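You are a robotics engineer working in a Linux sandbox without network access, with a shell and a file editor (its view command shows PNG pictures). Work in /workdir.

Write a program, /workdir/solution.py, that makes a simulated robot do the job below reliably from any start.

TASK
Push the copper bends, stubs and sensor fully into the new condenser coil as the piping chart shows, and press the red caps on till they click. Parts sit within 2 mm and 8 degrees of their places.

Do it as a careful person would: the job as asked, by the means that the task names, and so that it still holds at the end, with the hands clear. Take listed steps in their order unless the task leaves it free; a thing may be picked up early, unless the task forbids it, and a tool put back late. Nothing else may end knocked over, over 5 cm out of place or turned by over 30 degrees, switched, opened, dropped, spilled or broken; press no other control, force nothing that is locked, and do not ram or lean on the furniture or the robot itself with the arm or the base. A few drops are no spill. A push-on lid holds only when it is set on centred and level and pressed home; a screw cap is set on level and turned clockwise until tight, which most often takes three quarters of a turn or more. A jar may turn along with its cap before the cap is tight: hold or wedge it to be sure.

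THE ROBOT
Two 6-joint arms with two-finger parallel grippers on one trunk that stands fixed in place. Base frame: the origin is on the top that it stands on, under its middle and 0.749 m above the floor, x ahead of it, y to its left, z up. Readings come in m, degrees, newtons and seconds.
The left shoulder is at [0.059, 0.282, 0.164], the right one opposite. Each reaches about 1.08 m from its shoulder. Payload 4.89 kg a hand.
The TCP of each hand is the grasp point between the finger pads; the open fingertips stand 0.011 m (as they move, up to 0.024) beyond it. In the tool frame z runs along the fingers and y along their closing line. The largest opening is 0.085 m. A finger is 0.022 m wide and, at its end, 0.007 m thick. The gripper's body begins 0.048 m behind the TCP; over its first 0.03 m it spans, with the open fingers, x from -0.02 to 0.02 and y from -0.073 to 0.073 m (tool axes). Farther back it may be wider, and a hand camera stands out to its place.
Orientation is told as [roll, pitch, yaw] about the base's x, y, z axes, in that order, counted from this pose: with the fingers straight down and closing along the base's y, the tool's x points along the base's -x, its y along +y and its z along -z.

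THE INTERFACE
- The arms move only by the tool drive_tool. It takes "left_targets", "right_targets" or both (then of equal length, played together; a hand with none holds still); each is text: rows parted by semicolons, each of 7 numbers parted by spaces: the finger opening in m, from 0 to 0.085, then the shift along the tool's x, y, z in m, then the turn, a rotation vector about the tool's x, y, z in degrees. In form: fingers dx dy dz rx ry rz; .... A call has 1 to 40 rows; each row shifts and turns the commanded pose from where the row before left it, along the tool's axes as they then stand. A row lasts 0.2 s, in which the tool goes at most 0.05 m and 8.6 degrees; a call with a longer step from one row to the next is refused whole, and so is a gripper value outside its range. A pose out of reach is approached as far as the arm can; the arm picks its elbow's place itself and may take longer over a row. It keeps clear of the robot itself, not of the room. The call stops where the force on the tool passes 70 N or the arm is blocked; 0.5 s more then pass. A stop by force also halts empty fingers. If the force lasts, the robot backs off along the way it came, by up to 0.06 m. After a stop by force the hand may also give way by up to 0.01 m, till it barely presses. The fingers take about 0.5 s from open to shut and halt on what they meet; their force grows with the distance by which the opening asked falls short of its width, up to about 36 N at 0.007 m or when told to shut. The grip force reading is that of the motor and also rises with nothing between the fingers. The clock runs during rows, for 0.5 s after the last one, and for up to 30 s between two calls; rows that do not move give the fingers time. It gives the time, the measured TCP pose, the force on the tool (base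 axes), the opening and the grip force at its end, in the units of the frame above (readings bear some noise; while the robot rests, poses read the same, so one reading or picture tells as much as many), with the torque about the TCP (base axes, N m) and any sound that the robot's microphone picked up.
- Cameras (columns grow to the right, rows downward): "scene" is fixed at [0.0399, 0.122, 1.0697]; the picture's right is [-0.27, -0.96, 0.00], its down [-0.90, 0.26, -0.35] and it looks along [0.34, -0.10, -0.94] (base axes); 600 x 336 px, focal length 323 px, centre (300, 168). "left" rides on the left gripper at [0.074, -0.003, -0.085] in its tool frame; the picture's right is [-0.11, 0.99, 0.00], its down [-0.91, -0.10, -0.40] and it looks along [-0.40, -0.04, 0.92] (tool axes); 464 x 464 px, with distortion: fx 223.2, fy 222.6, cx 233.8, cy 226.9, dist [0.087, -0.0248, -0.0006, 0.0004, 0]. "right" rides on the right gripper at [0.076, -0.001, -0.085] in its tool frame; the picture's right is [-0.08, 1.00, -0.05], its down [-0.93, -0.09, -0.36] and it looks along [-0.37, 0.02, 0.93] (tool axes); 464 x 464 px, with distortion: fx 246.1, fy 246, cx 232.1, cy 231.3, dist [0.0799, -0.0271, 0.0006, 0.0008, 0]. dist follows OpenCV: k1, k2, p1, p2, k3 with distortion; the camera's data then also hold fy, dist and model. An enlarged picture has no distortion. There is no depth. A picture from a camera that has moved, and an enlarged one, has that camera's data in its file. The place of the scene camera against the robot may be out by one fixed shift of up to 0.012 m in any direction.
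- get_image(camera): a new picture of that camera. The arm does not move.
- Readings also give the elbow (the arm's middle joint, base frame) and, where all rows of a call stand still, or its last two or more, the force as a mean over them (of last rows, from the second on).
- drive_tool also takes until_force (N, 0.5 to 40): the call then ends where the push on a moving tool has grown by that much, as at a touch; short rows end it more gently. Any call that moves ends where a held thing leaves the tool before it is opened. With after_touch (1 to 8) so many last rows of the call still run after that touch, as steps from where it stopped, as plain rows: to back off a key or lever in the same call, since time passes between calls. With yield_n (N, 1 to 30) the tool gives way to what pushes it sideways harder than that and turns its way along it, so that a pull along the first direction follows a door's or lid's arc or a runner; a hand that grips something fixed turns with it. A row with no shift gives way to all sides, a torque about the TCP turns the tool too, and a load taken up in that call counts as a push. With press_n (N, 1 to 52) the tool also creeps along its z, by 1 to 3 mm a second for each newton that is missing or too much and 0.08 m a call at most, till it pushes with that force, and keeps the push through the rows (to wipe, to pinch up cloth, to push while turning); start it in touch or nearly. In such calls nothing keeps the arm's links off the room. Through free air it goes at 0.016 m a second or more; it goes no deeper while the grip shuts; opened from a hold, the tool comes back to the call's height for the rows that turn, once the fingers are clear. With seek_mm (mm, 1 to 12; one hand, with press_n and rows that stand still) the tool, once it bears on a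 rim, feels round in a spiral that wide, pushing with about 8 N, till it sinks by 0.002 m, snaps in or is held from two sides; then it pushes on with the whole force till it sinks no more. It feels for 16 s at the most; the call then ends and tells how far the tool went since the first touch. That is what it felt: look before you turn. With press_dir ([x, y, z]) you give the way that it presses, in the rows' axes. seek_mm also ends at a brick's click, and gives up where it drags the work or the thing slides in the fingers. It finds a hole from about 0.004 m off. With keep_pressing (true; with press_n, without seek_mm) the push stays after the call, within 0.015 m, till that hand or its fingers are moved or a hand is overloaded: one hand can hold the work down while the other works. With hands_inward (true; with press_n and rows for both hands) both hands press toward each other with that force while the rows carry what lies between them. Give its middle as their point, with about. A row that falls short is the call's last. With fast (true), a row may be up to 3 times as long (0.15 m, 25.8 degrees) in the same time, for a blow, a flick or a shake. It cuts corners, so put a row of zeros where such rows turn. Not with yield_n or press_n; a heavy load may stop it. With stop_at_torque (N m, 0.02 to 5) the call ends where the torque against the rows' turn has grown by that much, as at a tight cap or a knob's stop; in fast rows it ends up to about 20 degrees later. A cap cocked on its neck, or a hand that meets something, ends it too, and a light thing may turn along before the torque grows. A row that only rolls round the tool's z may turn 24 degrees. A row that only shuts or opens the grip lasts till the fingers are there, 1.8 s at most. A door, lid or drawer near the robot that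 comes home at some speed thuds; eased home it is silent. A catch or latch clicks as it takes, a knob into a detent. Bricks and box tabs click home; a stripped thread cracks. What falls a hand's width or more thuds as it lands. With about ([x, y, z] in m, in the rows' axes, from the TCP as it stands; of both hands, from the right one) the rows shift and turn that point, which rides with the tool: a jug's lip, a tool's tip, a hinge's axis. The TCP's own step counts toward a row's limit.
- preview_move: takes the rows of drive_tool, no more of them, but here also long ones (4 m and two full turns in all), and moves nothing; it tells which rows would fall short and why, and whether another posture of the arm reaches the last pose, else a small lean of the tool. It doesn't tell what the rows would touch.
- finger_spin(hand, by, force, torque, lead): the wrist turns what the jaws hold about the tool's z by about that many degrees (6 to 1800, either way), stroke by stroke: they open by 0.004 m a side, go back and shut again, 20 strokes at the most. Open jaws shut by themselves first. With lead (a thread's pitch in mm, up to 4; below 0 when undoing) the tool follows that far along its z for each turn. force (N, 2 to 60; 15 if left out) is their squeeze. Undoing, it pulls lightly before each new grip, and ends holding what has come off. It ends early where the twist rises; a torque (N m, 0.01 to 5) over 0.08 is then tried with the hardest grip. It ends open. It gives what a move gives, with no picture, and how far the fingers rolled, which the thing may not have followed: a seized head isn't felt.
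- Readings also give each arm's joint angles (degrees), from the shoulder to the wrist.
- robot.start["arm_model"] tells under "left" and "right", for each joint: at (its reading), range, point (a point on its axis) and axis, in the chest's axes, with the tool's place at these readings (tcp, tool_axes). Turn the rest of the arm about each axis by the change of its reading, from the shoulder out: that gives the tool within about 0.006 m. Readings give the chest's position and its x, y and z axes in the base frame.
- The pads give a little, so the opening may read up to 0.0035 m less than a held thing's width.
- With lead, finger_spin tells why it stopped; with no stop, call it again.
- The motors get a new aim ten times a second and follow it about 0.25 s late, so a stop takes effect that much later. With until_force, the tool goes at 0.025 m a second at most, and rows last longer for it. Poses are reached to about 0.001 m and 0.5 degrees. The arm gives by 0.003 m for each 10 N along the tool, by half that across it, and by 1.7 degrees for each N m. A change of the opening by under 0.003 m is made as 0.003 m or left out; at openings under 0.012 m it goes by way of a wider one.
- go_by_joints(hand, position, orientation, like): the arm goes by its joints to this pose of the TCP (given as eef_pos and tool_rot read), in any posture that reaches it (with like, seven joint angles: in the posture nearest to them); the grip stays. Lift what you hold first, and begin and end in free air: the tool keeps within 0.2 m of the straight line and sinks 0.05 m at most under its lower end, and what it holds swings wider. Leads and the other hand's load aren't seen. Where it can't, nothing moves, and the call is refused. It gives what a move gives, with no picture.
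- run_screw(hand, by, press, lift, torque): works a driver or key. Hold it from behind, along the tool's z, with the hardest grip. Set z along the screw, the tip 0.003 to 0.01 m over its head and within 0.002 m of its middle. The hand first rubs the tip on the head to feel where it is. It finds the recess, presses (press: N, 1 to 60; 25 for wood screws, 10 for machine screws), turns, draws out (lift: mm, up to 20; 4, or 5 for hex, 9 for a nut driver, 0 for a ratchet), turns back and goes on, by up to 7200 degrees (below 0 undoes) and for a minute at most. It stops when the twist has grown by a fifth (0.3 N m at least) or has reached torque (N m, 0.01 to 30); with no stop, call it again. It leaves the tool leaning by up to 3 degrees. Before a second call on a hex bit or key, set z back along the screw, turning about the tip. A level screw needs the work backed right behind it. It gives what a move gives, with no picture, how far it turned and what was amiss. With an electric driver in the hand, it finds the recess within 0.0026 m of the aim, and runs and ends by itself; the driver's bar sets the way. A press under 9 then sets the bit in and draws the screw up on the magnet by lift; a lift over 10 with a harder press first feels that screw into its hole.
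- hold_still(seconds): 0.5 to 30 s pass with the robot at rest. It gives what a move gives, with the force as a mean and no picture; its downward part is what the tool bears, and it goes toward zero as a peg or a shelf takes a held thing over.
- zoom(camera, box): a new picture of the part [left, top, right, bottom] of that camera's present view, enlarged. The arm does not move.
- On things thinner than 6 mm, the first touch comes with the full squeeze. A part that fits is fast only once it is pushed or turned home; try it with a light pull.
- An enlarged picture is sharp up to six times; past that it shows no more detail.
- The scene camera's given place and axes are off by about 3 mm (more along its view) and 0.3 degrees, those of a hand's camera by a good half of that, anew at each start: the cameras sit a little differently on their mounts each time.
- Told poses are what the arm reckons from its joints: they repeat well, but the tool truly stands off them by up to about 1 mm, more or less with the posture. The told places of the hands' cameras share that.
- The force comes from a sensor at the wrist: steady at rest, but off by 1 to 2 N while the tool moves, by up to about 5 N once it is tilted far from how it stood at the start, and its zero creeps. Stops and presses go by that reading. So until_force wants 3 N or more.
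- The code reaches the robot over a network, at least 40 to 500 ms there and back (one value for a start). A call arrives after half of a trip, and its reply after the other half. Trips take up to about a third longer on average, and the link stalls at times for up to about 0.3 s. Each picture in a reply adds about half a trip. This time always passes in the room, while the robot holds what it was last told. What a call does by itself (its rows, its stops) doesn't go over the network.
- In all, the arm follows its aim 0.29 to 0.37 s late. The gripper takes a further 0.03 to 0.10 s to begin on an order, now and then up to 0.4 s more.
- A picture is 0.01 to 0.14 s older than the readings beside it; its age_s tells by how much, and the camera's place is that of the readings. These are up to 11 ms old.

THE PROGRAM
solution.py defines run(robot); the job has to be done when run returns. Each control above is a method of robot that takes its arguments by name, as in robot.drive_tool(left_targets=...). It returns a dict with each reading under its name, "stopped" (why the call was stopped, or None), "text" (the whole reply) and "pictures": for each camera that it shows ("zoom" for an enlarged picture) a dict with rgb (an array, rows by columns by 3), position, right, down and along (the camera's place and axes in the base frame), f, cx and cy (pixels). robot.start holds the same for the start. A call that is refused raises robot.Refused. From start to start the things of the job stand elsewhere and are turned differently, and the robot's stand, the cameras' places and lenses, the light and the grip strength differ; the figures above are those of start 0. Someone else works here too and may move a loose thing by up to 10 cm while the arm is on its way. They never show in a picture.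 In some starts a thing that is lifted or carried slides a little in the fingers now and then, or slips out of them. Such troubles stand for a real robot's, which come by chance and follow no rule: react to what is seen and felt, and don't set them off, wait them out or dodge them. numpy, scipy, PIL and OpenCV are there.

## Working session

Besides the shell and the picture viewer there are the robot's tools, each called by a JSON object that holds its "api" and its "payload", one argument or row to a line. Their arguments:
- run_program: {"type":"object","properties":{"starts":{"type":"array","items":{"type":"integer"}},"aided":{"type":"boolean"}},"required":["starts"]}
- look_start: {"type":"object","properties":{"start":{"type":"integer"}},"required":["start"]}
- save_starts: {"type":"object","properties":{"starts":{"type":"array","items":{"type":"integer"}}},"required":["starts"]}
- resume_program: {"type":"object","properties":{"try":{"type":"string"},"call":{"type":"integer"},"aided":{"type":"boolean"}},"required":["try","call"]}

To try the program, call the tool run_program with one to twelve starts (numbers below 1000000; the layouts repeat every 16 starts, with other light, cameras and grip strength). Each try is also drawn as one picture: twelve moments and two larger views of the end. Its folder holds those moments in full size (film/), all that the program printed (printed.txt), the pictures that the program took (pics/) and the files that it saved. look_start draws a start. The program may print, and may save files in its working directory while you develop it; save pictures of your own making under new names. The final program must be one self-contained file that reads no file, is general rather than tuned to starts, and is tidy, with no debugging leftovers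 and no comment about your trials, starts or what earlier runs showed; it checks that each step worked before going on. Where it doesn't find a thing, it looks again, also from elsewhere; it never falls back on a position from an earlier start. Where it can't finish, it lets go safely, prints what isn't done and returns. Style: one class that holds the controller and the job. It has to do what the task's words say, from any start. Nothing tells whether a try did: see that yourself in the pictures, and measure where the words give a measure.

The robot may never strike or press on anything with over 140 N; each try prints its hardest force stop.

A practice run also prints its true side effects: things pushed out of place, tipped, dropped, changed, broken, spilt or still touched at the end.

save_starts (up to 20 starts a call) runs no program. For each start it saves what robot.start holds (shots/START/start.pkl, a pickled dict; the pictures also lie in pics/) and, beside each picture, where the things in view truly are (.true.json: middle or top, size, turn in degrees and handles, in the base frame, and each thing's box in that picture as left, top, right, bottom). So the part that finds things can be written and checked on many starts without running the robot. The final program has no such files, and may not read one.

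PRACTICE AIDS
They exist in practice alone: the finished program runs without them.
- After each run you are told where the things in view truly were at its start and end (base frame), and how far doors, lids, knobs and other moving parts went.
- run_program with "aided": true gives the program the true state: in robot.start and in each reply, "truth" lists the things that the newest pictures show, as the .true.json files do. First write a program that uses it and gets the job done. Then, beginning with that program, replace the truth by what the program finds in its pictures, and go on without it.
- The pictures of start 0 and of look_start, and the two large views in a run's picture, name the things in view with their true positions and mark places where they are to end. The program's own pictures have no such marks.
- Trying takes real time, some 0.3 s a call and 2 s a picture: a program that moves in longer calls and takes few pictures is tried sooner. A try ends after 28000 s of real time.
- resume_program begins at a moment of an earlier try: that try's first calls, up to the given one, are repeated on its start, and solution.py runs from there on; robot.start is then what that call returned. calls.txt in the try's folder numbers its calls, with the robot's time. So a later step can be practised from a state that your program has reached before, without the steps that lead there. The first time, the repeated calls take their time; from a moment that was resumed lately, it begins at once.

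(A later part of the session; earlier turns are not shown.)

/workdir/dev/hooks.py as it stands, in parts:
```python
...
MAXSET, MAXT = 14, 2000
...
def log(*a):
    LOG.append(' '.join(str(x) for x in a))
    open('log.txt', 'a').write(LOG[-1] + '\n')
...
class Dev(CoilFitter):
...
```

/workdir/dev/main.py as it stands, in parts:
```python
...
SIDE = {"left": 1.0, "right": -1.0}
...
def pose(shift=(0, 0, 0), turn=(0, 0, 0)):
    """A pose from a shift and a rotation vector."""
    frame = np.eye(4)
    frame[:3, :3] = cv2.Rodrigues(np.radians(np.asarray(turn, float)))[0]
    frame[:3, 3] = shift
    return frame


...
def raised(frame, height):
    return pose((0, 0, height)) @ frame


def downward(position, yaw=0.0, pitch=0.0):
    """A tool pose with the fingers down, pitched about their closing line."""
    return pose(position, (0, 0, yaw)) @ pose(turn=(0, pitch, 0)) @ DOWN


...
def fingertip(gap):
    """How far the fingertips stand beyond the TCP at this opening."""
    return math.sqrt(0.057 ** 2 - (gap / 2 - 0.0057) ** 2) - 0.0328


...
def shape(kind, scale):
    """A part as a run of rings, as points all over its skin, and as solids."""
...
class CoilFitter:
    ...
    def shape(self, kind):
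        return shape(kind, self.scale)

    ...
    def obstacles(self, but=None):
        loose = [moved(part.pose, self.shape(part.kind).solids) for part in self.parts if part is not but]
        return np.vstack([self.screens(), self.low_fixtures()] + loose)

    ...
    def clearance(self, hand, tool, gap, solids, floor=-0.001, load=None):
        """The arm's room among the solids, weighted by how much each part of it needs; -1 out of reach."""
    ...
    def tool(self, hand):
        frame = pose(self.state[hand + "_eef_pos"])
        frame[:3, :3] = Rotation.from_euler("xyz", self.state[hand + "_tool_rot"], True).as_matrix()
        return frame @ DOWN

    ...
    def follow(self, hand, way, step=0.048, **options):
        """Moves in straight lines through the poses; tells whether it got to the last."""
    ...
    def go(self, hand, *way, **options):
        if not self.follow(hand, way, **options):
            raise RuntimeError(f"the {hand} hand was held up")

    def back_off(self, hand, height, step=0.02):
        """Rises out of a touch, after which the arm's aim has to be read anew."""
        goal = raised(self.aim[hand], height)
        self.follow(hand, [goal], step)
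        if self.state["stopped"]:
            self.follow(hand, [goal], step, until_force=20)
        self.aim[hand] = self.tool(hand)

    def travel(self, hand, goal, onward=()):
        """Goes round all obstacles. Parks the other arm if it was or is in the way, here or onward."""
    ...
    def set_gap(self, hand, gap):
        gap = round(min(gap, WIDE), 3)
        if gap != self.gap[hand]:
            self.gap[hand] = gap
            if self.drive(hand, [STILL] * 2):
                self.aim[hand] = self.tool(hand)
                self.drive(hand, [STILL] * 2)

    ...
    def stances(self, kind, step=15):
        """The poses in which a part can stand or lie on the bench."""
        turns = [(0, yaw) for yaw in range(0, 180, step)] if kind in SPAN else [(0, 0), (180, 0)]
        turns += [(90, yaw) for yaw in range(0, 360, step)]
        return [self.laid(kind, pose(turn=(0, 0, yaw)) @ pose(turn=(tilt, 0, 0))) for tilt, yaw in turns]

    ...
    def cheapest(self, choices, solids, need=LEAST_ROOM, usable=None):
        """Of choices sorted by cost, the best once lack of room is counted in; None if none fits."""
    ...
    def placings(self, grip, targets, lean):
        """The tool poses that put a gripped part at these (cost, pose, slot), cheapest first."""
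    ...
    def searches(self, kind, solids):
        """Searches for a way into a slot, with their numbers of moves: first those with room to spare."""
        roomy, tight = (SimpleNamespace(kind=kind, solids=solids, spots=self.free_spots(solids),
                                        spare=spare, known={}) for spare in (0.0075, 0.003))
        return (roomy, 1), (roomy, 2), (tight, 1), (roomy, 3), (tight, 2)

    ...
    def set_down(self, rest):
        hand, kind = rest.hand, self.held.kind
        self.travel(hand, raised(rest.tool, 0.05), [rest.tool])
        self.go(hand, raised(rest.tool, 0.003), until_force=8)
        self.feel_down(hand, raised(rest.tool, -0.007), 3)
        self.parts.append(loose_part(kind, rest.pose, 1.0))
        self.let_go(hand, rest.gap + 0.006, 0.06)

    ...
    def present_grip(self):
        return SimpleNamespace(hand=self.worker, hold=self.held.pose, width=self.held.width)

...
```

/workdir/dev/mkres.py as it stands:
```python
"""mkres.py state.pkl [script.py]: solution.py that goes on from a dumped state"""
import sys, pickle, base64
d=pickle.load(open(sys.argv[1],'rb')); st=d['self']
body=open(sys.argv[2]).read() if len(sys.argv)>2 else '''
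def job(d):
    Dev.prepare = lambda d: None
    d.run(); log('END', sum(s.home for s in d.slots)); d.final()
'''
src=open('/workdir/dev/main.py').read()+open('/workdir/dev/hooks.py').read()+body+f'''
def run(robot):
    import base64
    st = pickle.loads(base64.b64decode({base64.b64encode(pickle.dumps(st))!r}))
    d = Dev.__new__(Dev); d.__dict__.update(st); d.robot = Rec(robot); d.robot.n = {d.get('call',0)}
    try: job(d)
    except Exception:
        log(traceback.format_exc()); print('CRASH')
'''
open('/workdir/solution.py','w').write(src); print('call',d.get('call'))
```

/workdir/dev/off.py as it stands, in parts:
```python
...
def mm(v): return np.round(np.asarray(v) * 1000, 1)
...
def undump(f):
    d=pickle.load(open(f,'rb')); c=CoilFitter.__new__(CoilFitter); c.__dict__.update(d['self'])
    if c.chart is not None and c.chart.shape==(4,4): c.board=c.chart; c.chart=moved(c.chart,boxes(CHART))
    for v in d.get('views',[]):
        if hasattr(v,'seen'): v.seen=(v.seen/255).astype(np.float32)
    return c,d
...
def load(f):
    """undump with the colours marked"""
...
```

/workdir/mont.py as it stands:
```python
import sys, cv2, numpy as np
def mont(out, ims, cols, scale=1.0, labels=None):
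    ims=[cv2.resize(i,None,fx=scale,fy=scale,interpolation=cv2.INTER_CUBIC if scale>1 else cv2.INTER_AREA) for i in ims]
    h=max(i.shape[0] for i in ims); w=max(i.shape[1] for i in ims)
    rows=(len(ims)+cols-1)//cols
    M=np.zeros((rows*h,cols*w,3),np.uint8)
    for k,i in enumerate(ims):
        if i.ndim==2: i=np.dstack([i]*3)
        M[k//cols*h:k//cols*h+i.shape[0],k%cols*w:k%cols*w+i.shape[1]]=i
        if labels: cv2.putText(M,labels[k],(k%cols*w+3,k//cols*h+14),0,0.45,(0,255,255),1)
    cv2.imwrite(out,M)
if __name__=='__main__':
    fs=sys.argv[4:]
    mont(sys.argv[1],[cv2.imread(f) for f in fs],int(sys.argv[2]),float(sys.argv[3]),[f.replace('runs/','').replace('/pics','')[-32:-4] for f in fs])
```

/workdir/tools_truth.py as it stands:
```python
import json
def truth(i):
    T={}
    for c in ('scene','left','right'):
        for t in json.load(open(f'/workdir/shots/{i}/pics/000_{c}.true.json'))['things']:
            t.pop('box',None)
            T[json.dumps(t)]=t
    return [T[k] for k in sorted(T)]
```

```bash
cd /workdir/dev; cmp main.py ../solution.py && echo same; ls ../runs | tail -3; python3 - <<'E'
from off import *
s,d=undump('/workdir/runs/058_start122/051_held.pkl')
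cap = min((p for p in s.parts if p.kind == 'cap'), key=lambda p: abs(p.pose[0, 3] - .443))
c = cap.pose[:3, 3] * [1, 1, 0] + [0, 0, s.work[2, 3]]; print(c)
search = s.searches('sensor', s.obstacles())[0][0]
for ly in s.stances('sensor', 15)[2:]:
  for sg in (1,-1):
    n=sg*np.cross(ly[:3,2],[0,0,1])
    T = [(0, pose(c + .04*n) @ ly @ sp, None) for sp in s.shape('sensor').spins]
    rest = s.cheapest(s.placings(s.present_grip(), T, 68), search.solids)
    if rest is None: continue
    for yaw in range(0,360,30):
        t=downward(c-.025*n+[0,0,fingertip(0)+.003],yaw)
        r=min(s.clearance('right',pose(k*n)@t,0,s.obstacles(but=cap)) for k in (0,.033))
        if r>.006: print(ly[:3,2],n,yaw,mm(r))
E
```

```text
same
057_start122
058_start122
059_start122
[ 0.4439 -0.1394 -0.0049]
[ 0.5   -0.866  0.   ] [-0.866 -0.5    0.   ] 60 15.0
[ 0.5   -0.866  0.   ] [-0.866 -0.5    0.   ] 90 12.5
[ 0.5   -0.866  0.   ] [-0.866 -0.5    0.   ] 120 16.6
[ 0.5   -0.866  0.   ] [-0.866 -0.5    0.   ] 240 15.0
[ 0.5   -0.866  0.   ] [-0.866 -0.5    0.   ] 270 12.5
[ 0.5   -0.866  0.   ] [-0.866 -0.5    0.   ] 300 16.6
[ 0.7071 -0.7071  0.    ] [-0.7071 -0.7071  0.    ] 60 17.3
[ 0.7071 -0.7071  0.    ] [-0.7071 -0.7071  0.    ] 90 14.9
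[ 0.7071 -0.7071  0.    ] [-0.7071 -0.7071  0.    ] 120 17.5
[ 0.7071 -0.7071  0.    ] [-0.7071 -0.7071  0.    ] 240 17.3
[ 0.7071 -0.7071  0.    ] [-0.7071 -0.7071  0.    ] 270 14.9
[ 0.7071 -0.7071  0.    ] [-0.7071 -0.7071  0.    ] 300 17.5
[ 0.866 -0.5    0.   ] [-0.5   -0.866  0.   ] 60 17.5
[ 0.866 -0.5    0.   ] [-0.5   -0.866  0.   ] 90 16.5
[ 0.866 -0.5    0.   ] [-0.5   -0.866  0.   ] 120 17.5
[ 0.866 -0.5    0.   ] [-0.5   -0.866  0.   ] 150 6.1
[ 0.866 -0.5    0.   ] [-0.5   -0.866  0.   ] 240 17.5
[ 0.866 -0.5    0.   ] [-0.5   -0.866  0.   ] 270 16.5
[ 0.866 -0.5    0.   ] [-0.5   -0.866  0.   ] 300 17.5
[0.866 0.5   0.   ] [-0.5    0.866 -0.   ] 60 17.5
[0.866 0.5   0.   ] [-0.5    0.866 -0.   ] 90 15.6
[0.866 0.5   0.   ] [-0.5    0.866 -0.   ] 120 17.5
[0.866 0.5   0.   ] [-0.5    0.866 -0.   ] 240 17.5
[0.866 0.5   0.   ] [-0.5    0.866 -0.   ] 270 15.6
[0.866 0.5   0.   ] [-0.5    0.866 -0.   ] 300 17.5
[0.7071 0.7071 0.    ] [-0.7071  0.7071 -0.    ] 60 16.6
[0.7071 0.7071 0.    ] [-0.7071  0.7071 -0.    ] 90 14.2
[0.7071 0.7071 0.    ] [-0.7071  0.7071 -0.    ] 120 17.5
[0.7071 0.7071 0.    ] [-0.7071  0.7071 -0.    ] 240 16.6
[0.7071 0.7071 0.    ] [-0.7071  0.7071 -0.    ] 270 14.2
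[0.7071 0.7071 0.    ] [-0.7071  0.7071 -0.    ] 300 17.5
[0.5   0.866 0.   ] [-0.866  0.5   -0.   ] 60 13.8
[0.5   0.866 0.   ] [-0.866  0.5   -0.   ] 90 11.3
[0.5   0.866 0.   ] [-0.866  0.5   -0.   ] 120 15.4
[0.5   0.866 0.   ] [-0.866  0.5   -0.   ] 240 13.8
[0.5   0.866 0.   ] [-0.866  0.5   -0.   ] 270 11.3
[0.5   0.866 0.   ] [-0.866  0.5   -0.   ] 300 15.4
[-0.5    0.866  0.   ] [ 0.866  0.5   -0.   ] 120 6.8
[-0.5    0.866  0.   ] [ 0.866  0.5   -0.   ] 150 10.1
[-0.5    0.866  0.   ] [ 0.866  0.5   -0.   ] 300 6.8
[-0.7071  0.7071  0.    ] [ 0.7071  0.7071 -0.    ] 60 7.7
[-0.7071  0.7071  0.    ] [ 0.7071  0.7071 -0.    ] 120 10.3
[-0.7071  0.7071  0.    ] [ 0.7071  0.7071 -0.    ] 150 11.3
[-0.7071  0.7071  0.    ] [ 0.7071  0.7071 -0.    ] 240 7.7
[-0.7071  0.7071  0.    ] [ 0.7071  0.7071 -0.    ] 300 10.3
[-0.866 -0.5    0.   ] [ 0.5   -0.866 -0.   ] 60 9.5
[-0.866 -0.5    0.   ] [ 0.5   -0.866 -0.   ] 90 7.4
[-0.866 -0.5    0.   ] [ 0.5   -0.866 -0.   ] 120 12.2
[-0.866 -0.5    0.   ] [ 0.5   -0.866 -0.   ] 150 12.1
[-0.866 -0.5    0.   ] [ 0.5   -0.866 -0.   ] 240 9.5
[-0.866 -0.5    0.   ] [ 0.5   -0.866 -0.   ] 270 7.4
[-0.866 -0.5    0.   ] [ 0.5   -0.866 -0.   ] 300 10.0
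[-0.7071 -0.7071  0.    ] [ 0.7071 -0.7071 -0.    ] 120 8.1
[-0.7071 -0.7071  0.    ] [ 0.7071 -0.7071 -0.    ] 150 10.7
[-0.5   -0.866  0.   ] [ 0.866 -0.5   -0.   ] 150 9.7
```

```bash
cd /workdir/dev; cat > j4.py <<'E'

MAXT = 5000; MAXSET = 8
def job(d):
    def prep(s):
        s.state = s.robot.hold_still(seconds=0.5); s.aim = {h: s.tool(h) for h in SIDE}
        cap = min((p for p in s.parts if p.kind == 'cap'), key=lambda p: abs(p.pose[0, 3] - .443))
        c = cap.pose[:3, 3] * [1, 1, 0] + [0, 0, s.work[2, 3]]; n = np.array([-.866, -.5, 0])
        search = s.searches('sensor', s.obstacles())[0][0]
        T = [(0, pose(c + .04 * n) @ ly @ sp, None) for ly in s.stances('sensor', 15)[2:] for sp in s.shape('sensor').spins if ly[:3, 2] @ [.5, -.866, 0] > .999]
        rest = s.cheapest(s.placings(s.present_grip(), T, 68), search.solids)
        s.set_down(rest); s.set_gap('right', 0)
        t = downward(c - .025 * n + [0, 0, fingertip(0) + .003], 300)
        s.travel('right', raised(t, .05)); s.go('right', t, until_force=8); s.follow('right', [pose(.030 * n) @ t], .002, until_force=8)
        s.follow('right', [t]); s.back_off('right', .06); s.surveyed = False
    Dev.prepare = prep
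    d.run(); log('END', sum(s.home for s in d.slots))
E
python3 mkres.py ../runs/058_start122/051_held.pkl j4.py
```

```text
call 632
```

{"api": "resume_program", "payload": {
  "try": "058_start122",
  "call": 632,
  "aided": true
}}

```text
start 122: the program ran to its end; ended at 1903 s after 371 calls; force stops 0; side effects: none; picture: runs/060_start122/film.png
truly, at the start (base frame, m): short return bend middle [0.451, 0.28, 0.014], turned 93.0 degrees; short return bend middle [0.508, 0.159, 0.014], turned -53.0 degrees; short return bend middle [0.35, 0.272, 0.014], turned -65.0 degrees; short return bend middle [0.422, -0.036, 0.014], turned -13.0 degrees; short return bend middle [0.228, -0.192, 0.014], turned -154.0 degrees; short return bend middle [0.455, -0.209, 0.014], turned -118.0 degrees; short return bend middle [0.385, -0.295, 0.001], turned 84.0 degrees; tall crossover bend middle [0.394, 0.162, 0.03], turned -94.0 degrees; necked liquid stub middle [0.414, 0.256, 0.017], turned -122.0 degrees; collared gas stub middle [0.465, 0.03, 0.02], turned -80.0 degrees; tall crossover bend middle [0.348, -0.453, 0.03], turned -94.0 degrees; necked liquid stub middle [0.427, -0.28, 0.017], turned 42.0 degrees; blue coil sensor middle [0.225, -0.042, 0.016], turned 146.0 degrees; red dust cap middle [0.221, -0.271, 0.004], turned 121.0 degrees; red dust cap middle [0.443, -0.14, 0.004], turned -54.0 degrees; piping chart middle [0.582, -0.109, 0.128], turned -93.0 degrees
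truly, at the end (base frame, m): short return bend middle [0.332, -0.069, 0.099], turned 146.0 degrees; short return bend middle [0.323, -0.014, 0.099], turned 86.0 degrees; short return bend middle [0.339, 0.024, 0.099], turned -34.0 degrees; short return bend middle [0.314, -0.314, 0.099], turned 147.0 degrees; short return bend middle [0.324, -0.176, 0.099], turned -154.0 degrees; short return bend middle [0.329, -0.115, 0.099], turned 26.0 degrees; short return bend middle [0.321, -0.222, 0.099], turned -34.0 degrees; tall crossover bend middle [0.332, -0.068, 0.107], turned -124.0 degrees; necked liquid stub middle [0.34, -0.139, 0.103], turned -158.0 degrees; collared gas stub middle [0.349, -0.016, 0.106], turned -82.0 degrees; tall crossover bend middle [0.321, -0.222, 0.107], turned -124.0 degrees; necked liquid stub middle [0.313, -0.152, 0.103], turned -9.0 degrees; collared gas stub middle [0.304, -0.274, 0.106], turned 17.0 degrees; blue coil sensor middle [0.285, -0.143, 0.088], turned 152.0 degrees; red dust cap middle [0.317, -0.303, 0.092], turned 123.0 degrees; red dust cap middle [0.304, -0.274, 0.127], turned 6.0 degrees
CRASH
```

```bash
cd /workdir/dev; cp main.py ../solution.py; cut -c1-220 ../runs/060_start122/log.txt | head -70
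```

```text
  SETDOWN [ 399.  -141.6    0.7] lying call 633
  feel [0.5 0.7 5.9] [-1.3, 0.3, -1.9]
survey 52 call 669 cpu 5.6
    S 0.37 necked at [ 223.  -129.1   16.9] tilt 0.0
    S 0.78 cap at [ 220.9 -271.9    3.5] tilt 180.0 ERR [-0.1 -0.9 -0.5] truetilt 0
    S 0.55 cap at [289.8 353.3   4. ] tilt 90.0
    S 0.56 necked at [315.5 396.8   1. ] tilt 90.0
    S 0.51 sensor at [378.9 449.5   0.7] tilt 90.0
    S 0.71 cap at [ 420.6 -152.7    7.5] tilt 0.0
    S 0.43 necked at [282.  371.7  16.9] tilt 0.0
    S 0.47 necked at [317.5 444.4   1. ] tilt 90.0
    S 0.67 sensor at [ 405.6 -161.     0.7] tilt 90.0 ERR [ 0.6  0.  -0.3] truetilt 90
HANDLE sensor [ 405.6 -161.     0.7] call 669 t 1259.2 cpu 7
  fit 53 2 q 0.75 sensor at [ 405.7 -161.2    0.7] tilt 89.6 ERR [ 0.7 -0.2 -0.3] truetilt 90
  fit 54 3 q 0.71 sensor at [ 405.6 -161.1    1.1] tilt 89.6 ERR [ 0.6 -0.1  0.1] truetilt 90
  pick right w 11.3 cost 5.4 tooltilt 7 room 2.1 q [ 11.   9. 137. 148.  83.  71.] call 675
  picked 11.5 t 1296.6
  held 55 q 0.89 foot moved [-0.4  0.2 -0. ] [ 0.  -0.3  0.4] sensor at [ 422.3 -205.8  212.3] tilt 83.7 ERR [0.3 0.2 0.3] truetilt 84
  SETDOWN [ 548.1 -381.9    0.7] lying call 686
   STOP call 687 stopped in row 18 (right hand): the held thing left the tool; the commanded pose is now the measured one
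SETBACK the sensor has slipped call 687 t 1312.8 ['handle', 'handle', 'put_aside', 'set_down', 'set_down', 'travel', 'go', 'follow', '<genexpr>', 'drive', 'check_grip']
survey 57 call 713 cpu 7.2
    S 0.38 necked at [ 221.2 -132.7   16.9] tilt 0.0
    S 0.80 cap at [ 221.6 -271.6    3.5] tilt 180.0 ERR [ 0.6 -0.6 -0.5] truetilt 0
    S 0.47 necked at [313.1 395.4   1. ] tilt 90.0
    S 0.47 sensor at [376.8 448.4   0.7] tilt 90.0
    S 0.73 cap at [ 420.5 -152.3    7.5] tilt 0.0
    S 0.57 sensor at [ 569.2 -522.8    0.7] tilt 90.0 ERR [ 1.2 -0.8 -0.3] truetilt 90
    S 0.56 cap at [289.9 354.2   4. ] tilt 90.0
    S 0.51 necked at [317.4 447.6   1. ] tilt 90.0
    S 0.30 necked at [282.8 372.8  16.9] tilt 0.0
HANDLE sensor [ 569.2 -522.8    0.7] call 713 t 1348.5 cpu 29
  fit 58 2 q 0.90 sensor at [ 568.7 -521.7    1.5] tilt 89.9 ERR [0.7 0.3 0.5] truetilt 90
  fit 59 3 q 0.92 sensor at [ 568.7 -521.8    1.5] tilt 89.7 ERR [0.7 0.2 0.5] truetilt 90
  pick right w 11.3 cost 3.0 tooltilt 45 room 10.5 q [ -6.  31. 128. 176. 132.  65.] call 719
SETBACK the fingers missed the sensor call 725 t 1376.6 ['handle', 'handle', 'pick', 'pick']
survey 61 call 751 cpu 5.9
    S 0.34 necked at [ 223.4 -133.6   16.9] tilt 0.0
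    S 0.79 cap at [ 220.9 -271.9    3.5] tilt 180.0 ERR [-0.1 -0.9 -0.5] truetilt 0
    S 0.55 cap at [289.8 353.3   4. ] tilt 90.0
    S 0.55 necked at [315.8 402.1   1. ] tilt 90.0
    S 0.60 sensor at [370.2 464.1   0.7] tilt 90.0
    S 0.75 cap at [ 420.5 -152.3    7.5] tilt 0.0
    S 0.52 sensor at [ 643.8 -453.4    0.7] tilt 90.0 ERR [ 1.8 -0.4 -0.3] truetilt 90
    S 0.41 necked at [283.5 371.7  16.9] tilt 0.0
    S 0.49 necked at [319.8 447.2  17. ] tilt 90.0
HANDLE sensor [ 643.8 -453.4    0.7] call 751 t 1411.2 cpu 40
  fit 62 2 q 0.91 sensor at [ 642.8 -452.6    0.5] tilt 89.8 ERR [ 0.8  0.4 -0.5] truetilt 90
  fit 63 3 q 0.91 sensor at [ 642.6 -452.8    1.1] tilt 89.4 ERR [0.6 0.2 0.1] truetilt 90
  pick right w 11.3 cost 3.9 tooltilt 20 room 12.0 q [-12.  25. 121. 164.  99.  40.] call 757
  picked 11.2 t 1452.8
  held 64 q 0.85 foot moved [ 0.  -0.3 -0.7] [ 0.1 -0.4  0.3] sensor at [ 444.7 -192.7  209.6] tilt 70.6 ERR [-0.3  0.3  0.6] truetilt 71
  SETDOWN [ 539.9 -520.6    0.7] lying call 768
   STOP call 769 stopped in row 3 (right hand): the held thing left the tool; the commanded pose is now the measured one
   NOTE call 769 t 1466.9 ['heard: thud']
SETBACK the sensor has slipped call 769 t 1466.9 ['handle', 'handle', 'put_aside', 'set_down', 'set_down', 'travel', 'go', 'follow', '<genexpr>', 'drive', 'check_grip']
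survey 66 call 794 cpu 5.7
    S 0.39 necked at [ 223.6 -129.1   16.9] tilt 0.0
    S 0.78 cap at [ 221.1 -271.9    3.5] tilt 0.0 ERR [ 0.1 -0.9 -0.5] truetilt 0
    S 0.53 cap at [288.8 354.8   4. ] tilt 90.0
    S 0.56 necked at [315.5 397.2   1. ] tilt 90.0
    S 0.52 sensor at [377.7 450.6   0.7] tilt 90.0
    S 0.63 sensor at [ 386.8 -245.     0.7] tilt 90.0 ERR [ 0.8 -1.  -0.3] truetilt 90
    S 0.75 cap at [ 420.7 -152.1    7.5] tilt 0.0
    S 0.38 necked at [281.6 372.5  16.9] tilt 0.0
    S 0.48 necked at [317.1 444.4   1. ] tilt 90.0
HANDLE sensor [ 386.8 -245.     0.7] call 794 t 1495.5 cpu 59
  fit 67 2 q 0.89 sensor at [ 386.5 -244.3    0.9] tilt 90.5 ERR [ 0.5 -0.3 -0.1] truetilt 90
  fit 68 3 q 0.88 sensor at [ 386.5 -244.3    1. ] tilt 90.1 ERR [ 0.5 -0.3  0. ] truetilt 90
  pick right w 41.1 cost 9.4 tooltilt 40 room 4.9 q [  7.  23. 114.  97.  90.  -0.] call 800
```

```bash
cd /workdir/dev; cmp main.py ../solution.py && echo same; grep -v '^    S ' ../runs/060_start122/log.txt | cut -c1-200 | sed -n 34,100p
```

```text
same
  pick right w 41.1 cost 9.4 tooltilt 40 room 4.9 q [  7.  23. 114.  97.  90.  -0.] call 800
  picked 41.3 t 1535.6
  held 69 q 0.71 foot moved [ 0.1  0.  -0.2] [  0.4 -31.6  -0.1] sensor at [ 448.  -198.6  215.8] tilt 90.4 ERR [-0.   0.4  0.8] truetilt 90
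  SETDOWN [ 519.3 -541.2    0.7] lying call 811
  feel [-0.3  0.4  6.5] [-1.4, -0.7, -0.3]
HANDLE sensor [ 519.3 -520.6    0.7] call 816 t 1555.6 cpu 71
  fit 70 2 q 0.91 sensor at [ 518.  -520.3    1. ] tilt 90.1 ERR [-0.  -0.3  0. ] truetilt 90
  fit 71 3 q 0.92 sensor at [ 517.9 -520.3    1.2] tilt 90.4 ERR [-0.1 -0.3  0.2] truetilt 90
  pick right w 11.3 cost 3.1 tooltilt 45 room 9.4 q [ -5.  27. 130. 162. 135.  82.] call 822
  picked 11.2 t 1575.1
  held 72 q 0.90 foot moved [ 0.3 -0.1 -0.3] [0.3 1.  0.2] sensor at [ 444.3 -193.5  205.5] tilt 43.7 ERR [0.3 0.5 0.5] truetilt 44
  insert the well tooltilt 44 room 5.4 call 832
  feel [ 0.2  0.3 14.3] [-1.9, -1.7, 0.5]
  feel [0.5 0.6 0.6] [-1.4, -1.3, 0.4]
  press sensor right from [-0.3  0.4  0.9] to [-0.4 -0.8  0.4] [-5.0, 1.1, 48.4] 
HANDLE cap [ 221.1 -271.9    3.5] call 847 t 1613.3 cpu 75
  fit 73 2 q 0.91 cap at [ 221.4 -271.6    2.5] tilt 0.5 ERR [ 0.4 -0.6 -1.5] truetilt 0
  pick right w 17.8 cost 1.6 tooltilt 30 room 9.2 q [ 38.  -5. 153. 135. 117. 117.] call 851
  picked 18.0 t 1637.3
  held 74 q 0.84 foot moved [ 0.7 -0.1 -1.8] [ 0.1 -4.1 -0. ] cap at [ 441.2 -192.1  214.8] tilt 25.7 ERR [0.2 0.9 0.8] truetilt 29
  insert front 11 tooltilt 26 room 3.9 call 861
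  feel [-0.   0.6  5.8] [-0.6, -0.5, -0.2]
  feel [0.1 0.7 5.8] [-1.6, -0.7, 7.1]
SETBACK no cap is felt at front 11 call 871 t 1663.0 ['handle', 'handle', 'press_home', 'press_home']
survey 76 call 896 cpu 5.4
HANDLE cap [ 420.1 -152.3    7.5] call 896 t 1691.7 cpu 84
  fit 77 2 q 0.90 cap at [ 420.9 -152.6    3.9] tilt 0.8 ERR [-0.1 -0.6 -0.1] truetilt 0
  pick right w 17.8 cost -0.4 tooltilt 1 room 6.4 q [ 19.  12. 131. 144.  90.  78.] call 900
  picked 18.0 t 1714.9
  held 78 q 0.79 foot moved [ 0.1 -0.3 -0.4] [ 0.5 -0.1 -0. ] cap at [ 443.2 -194.   215.1] tilt 0.9 ERR [-0.8  1.   0.1] truetilt 1
  insert front 11 tooltilt 1 room 4.1 call 911
  feel [-0.1 -0.4  3.3] [-1.7, -0.4, -1.5]
   NOTE call 920 t 1740.7 ['heard: snap']
  press cap right from [0.4 0.1 2. ] to [ 0.6 -0.2  0.1] [-4.8, 2.6, 50.5] click
HANDLE cap [290.1 353.3   4. ] call 926 t 1748.6 cpu 87
  fit 79 2 q 0.36 cap at [291.  351.9   7.2] tilt 62.5
  fit 80 3 q 0.34 cap at [290.7 352.6   6.9] tilt 56.9
SETBACK what looked like a cap is none on a closer look call 932 t 1763.3 ['handle', 'handle', 'examine']
survey 82 call 959 cpu 3.5
HANDLE cap [289.8 353.3   4. ] call 959 t 1804.9 cpu 104
  fit 83 2 q 0.38 cap at [289.3 357.9   4.9] tilt 88.7
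  fit 84 3 q 0.40 cap at [289.4 353.4   6.5] tilt 79.1
SETBACK what looked like a cap is none on a closer look call 965 t 1822.4 ['handle', 'handle', 'examine']
survey 86 call 990 cpu 3.6
HANDLE necked [ 223.  -129.1   16.9] call 990 t 1859.1 cpu 119
  fit 87 2 q 0.28 collared at [ 220.5 -143.3   21.1] tilt 90.8
  fit 88 3 q 0.18 necked at [ 224.1 -138.5   18.7] tilt 92.5
SETBACK what looked like a necked stub is none on a closer look call 996 t 1880.0 ['handle', 'handle', 'examine']
HANDLE necked [281.6 372.5  16.9] call 997 t 1890.2 cpu 132
  fit 90 2 q 0.52 necked at [287.3 360.7   2.4] tilt 91.8
  fit 91 3 q 0.51 necked at [287.1 360.8   2.2] tilt 92.6
SETBACK what looked like a necked stub is none on a closer look call 1003 t 1903.2 ['handle', 'handle', 'examine']
Traceback (most recent call last):
  File "solution.py", line 2038, in run
    try: job(d)
         ~~~^^^
  File "solution.py", line 2032, in job
    d.run(); log('END', sum(s.home for s in d.slots))
    ~~~~~^^
  File "solution.py", line 1872, in run
    self.do_stage(kinds)
    ~~~~~~~~~~~~~^^^^^^^
  File "solution.py", line 1867, in do_stage
    self.attempt(self.recover)
    ~~~~~~~~~~~~^^^^^^^^^^^^^^
  File "solution.py", line 1992, in attempt
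    if s.nset > MAXSET or s.state['t'] > MAXT: raise KeyError('abort')
```

```bash
cd /workdir/runs/060_start122; sed -n 858,876p calls.txt; ls film; ls pics | wc -l; ls pics | sed -n 1,200p | tr '\n' ' ' | cut -c1-1500; cd ../../dev; python3 - <<'E'
from off import *
for f in sorted(glob.glob('/workdir/runs/060_start122/0[789]*.pkl')):
    d=pickle.load(open(f,'rb'))
    print(f[-18:], d['call'], [(t['name'],t['centre'],t['tilt']) for t in d['truth'] if 'cap' in t['name']])
c,d=undump('/workdir/runs/060_start122/075_setback.pkl'); print(c.state['text'])
E
```

```text
858 1641.1 s drive_tool
859 1641.2 s zoom
860 1645.0 s drive_tool
861 1645.1 s zoom
862 1647.2 s drive_tool
863 1649.0 s drive_tool
864 1652.0 s drive_tool
865 1653.4 s drive_tool
866 1655.1 s drive_tool
867 1656.2 s drive_tool
868 1657.5 s drive_tool
869 1659.2 s drive_tool
870 1661.7 s drive_tool
871 1663.0 s drive_tool
872 1664.9 s drive_tool
873 1666.5 s drive_tool
874 1666.5 s get_image
875 1668.5 s drive_tool
876 1668.5 s get_image
00_1209s.png
01_1276s.png
02_1344s.png
03_1344s.png
04_1421s.png
05_1496s.png
06_1575s.png
07_1659s.png
08_1747s.png
09_1747s.png
10_1840s.png
11_1903s.png
270
1000_zoom.json 1000_zoom.png 1002_zoom.json 1002_zoom.png 1004_zoom.json 1004_zoom.png 1009_right.json 1009_right.png 1011_right.json 1011_right.png 1013_right.json 1013_right.png 1015_right.json 1015_right.png 1017_right.json 1017_right.png 1019_right.json 1019_right.png 1021_left.json 1021_left.png 1023_left.json 1023_left.png 1025_left.json 1025_left.png 1027_left.json 1027_left.png 1029_left.json 1029_left.png 1031_left.json 1031_left.png 1033_zoom.json 1033_zoom.png 1035_zoom.json 1035_zoom.png 1037_zoom.json 1037_zoom.png 1040_right.json 1040_right.png 1042_right.json 1042_right.png 1045_right.json 1045_right.png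 1047_right.json 1047_right.png 1049_right.json 1049_right.png 1051_right.json 1051_right.png 1053_left.json 1053_left.png 1055_left.json 1055_left.png 1057_left.json 1057_left.png 1059_left.json 1059_left.png 1061_left.json 1061_left.png 1063_left.json 1063_left.png 1065_zoom.json 1065_zoom.png 1067_zoom.json 1067_zoom.png 1069_zoom.json 1069_zoom.png 1072_zoom.json 1072_zoom.png 1074_zoom.json 1074_zoom.png 1076_zoom.json 1076_zoom.png 697_zoom.json 697_zoom.png 712_right.json 712_right.png 714_right.json 714_right.png 716_right.json 716_right.png 718_right.json 718_right.png 720_right.json 720_right.png 722_right.json 722_right.png 724_left.json 724_left.png 726_left.json 726_left.png 728_left.json 728_left.png 730_left.json 730_left.png 732_left.json 732_left.png 734_left.json 734_left.png 736_zoom.json 736_zoom.png 738_zoom.json 738_zoom.png 741_zoom.json 7
art122/070_fit.pkl 820 [('red dust cap', [0.221, -0.271, 0.004], 0)]
art122/071_fit.pkl 822 [('red dust cap', [0.221, -0.271, 0.004], 0)]
rt122/072_held.pkl 832 [('red dust cap', [0.221, -0.271, 0.004], 0)]
art122/073_fit.pkl 851 [('red dust cap', [0.221, -0.271, 0.004], 0)]
rt122/074_held.pkl 861 [('red dust cap', [0.441, -0.193, 0.214], 29)]
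22/075_setback.pkl 871 [('red dust cap', [0.441, -0.193, 0.214], 29)]
122/076_survey.pkl 896 [('red dust cap', [0.317, -0.303, 0.092], 130), ('red dust cap', [0.421, -0.152, 0.004], 0)]
art122/077_fit.pkl 900 [('red dust cap', [0.317, -0.303, 0.092], 130), ('red dust cap', [0.421, -0.152, 0.004], 0)]
rt122/078_held.pkl 911 [('red dust cap', [0.317, -0.303, 0.092], 130), ('red dust cap', [0.444, -0.195, 0.215], 1)]
art122/079_fit.pkl 930 [('red dust cap', [0.317, -0.303, 0.092], 130), ('red dust cap', [0.304, -0.274, 0.127], 0)]
art122/080_fit.pkl 932 [('red dust cap', [0.317, -0.303, 0.092], 130), ('red dust cap', [0.304, -0.274, 0.127], 0)]
22/081_setback.pkl 932 [('red dust cap', [0.317, -0.303, 0.092], 130), ('red dust cap', [0.304, -0.274, 0.127], 0)]
122/082_survey.pkl 959 [('red dust cap', [0.317, -0.303, 0.092], 130), ('red dust cap', [0.304, -0.274, 0.127], 0)]
art122/083_fit.pkl 963 [('red dust cap', [0.317, -0.303, 0.092], 130), ('red dust cap', [0.304, -0.274, 0.127], 0)]
art122/084_fit.pkl 965 [('red dust cap', [0.317, -0.303, 0.092], 130), ('red dust cap', [0.304, -0.274, 0.127], 0)]
22/085_setback.pkl 965 [('red dust cap', [0.317, -0.303, 0.092], 130), ('red dust cap', [0.304, -0.274, 0.127], 0)]
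122/086_survey.pkl 990 [('red dust cap', [0.317, -0.303, 0.092], 130), ('red dust cap', [0.304, -0.274, 0.127], 0)]
art122/087_fit.pkl 994 [('red dust cap', [0.317, -0.303, 0.092], 130), ('red dust cap', [0.304, -0.274, 0.127], 0)]
art122/088_fit.pkl 996 [('red dust cap', [0.317, -0.303, 0.092], 130), ('red dust cap', [0.304, -0.274, 0.127], 0)]
22/089_setback.pkl 996 [('red dust cap', [0.317, -0.303, 0.092], 130), ('red dust cap', [0.304, -0.274, 0.127], 0)]
art122/090_fit.pkl 1001 [('red dust cap', [0.317, -0.303, 0.092], 130), ('red dust cap', [0.304, -0.274, 0.127], 0)]
art122/091_fit.pkl 1003 [('red dust cap', [0.317, -0.303, 0.092], 130), ('red dust cap', [0.304, -0.274, 0.127], 0)]
22/092_setback.pkl 1003 [('red dust cap', [0.317, -0.303, 0.092], 130), ('red dust cap', [0.304, -0.274, 0.127], 0)]
t: 1663.0
left_eef_pos: [0.4685, 0.1449, 0.2298]
left_tool_rot: [0.3, -63.8, -94.6]
left_wrist_force: [-0.3, 0.5, 0.3]
left_torque: [-0.04, -0.09, 0.04]
left_opening: 0.0853
left_grip_force: 0.0
left_joint angles: [-10.4, -2.0, 0.0, 123.8, 94.6, 29.7, -120.7]
left_elbow: [0.047, 0.4102, 0.5889]
right_eef_pos: [0.3032, -0.2746, 0.2048]
right_tool_rot: [0.0, 0.2, -4.3]
right_wrist_force: [-1.5, -0.8, -1.9]
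right_torque: [0.1, -0.24, -0.01]
right_opening: 0.0
right_grip_force: 24.5
right_joint angles: [2.6, -33.6, 0.0, 134.0, 100.2, 89.9, 6.9]
right_elbow: [-0.1749, -0.4239, 0.518]
right joints allow a turn about the tool's z of: [160.0, -180.0]
chest position: [-0.0001, 0.0001, 0.164]
chest axes: [[1.0, 0.0, 0.0], [0.0, 1.0, 0.0], [0.0, 0.0, 1.0]]
```

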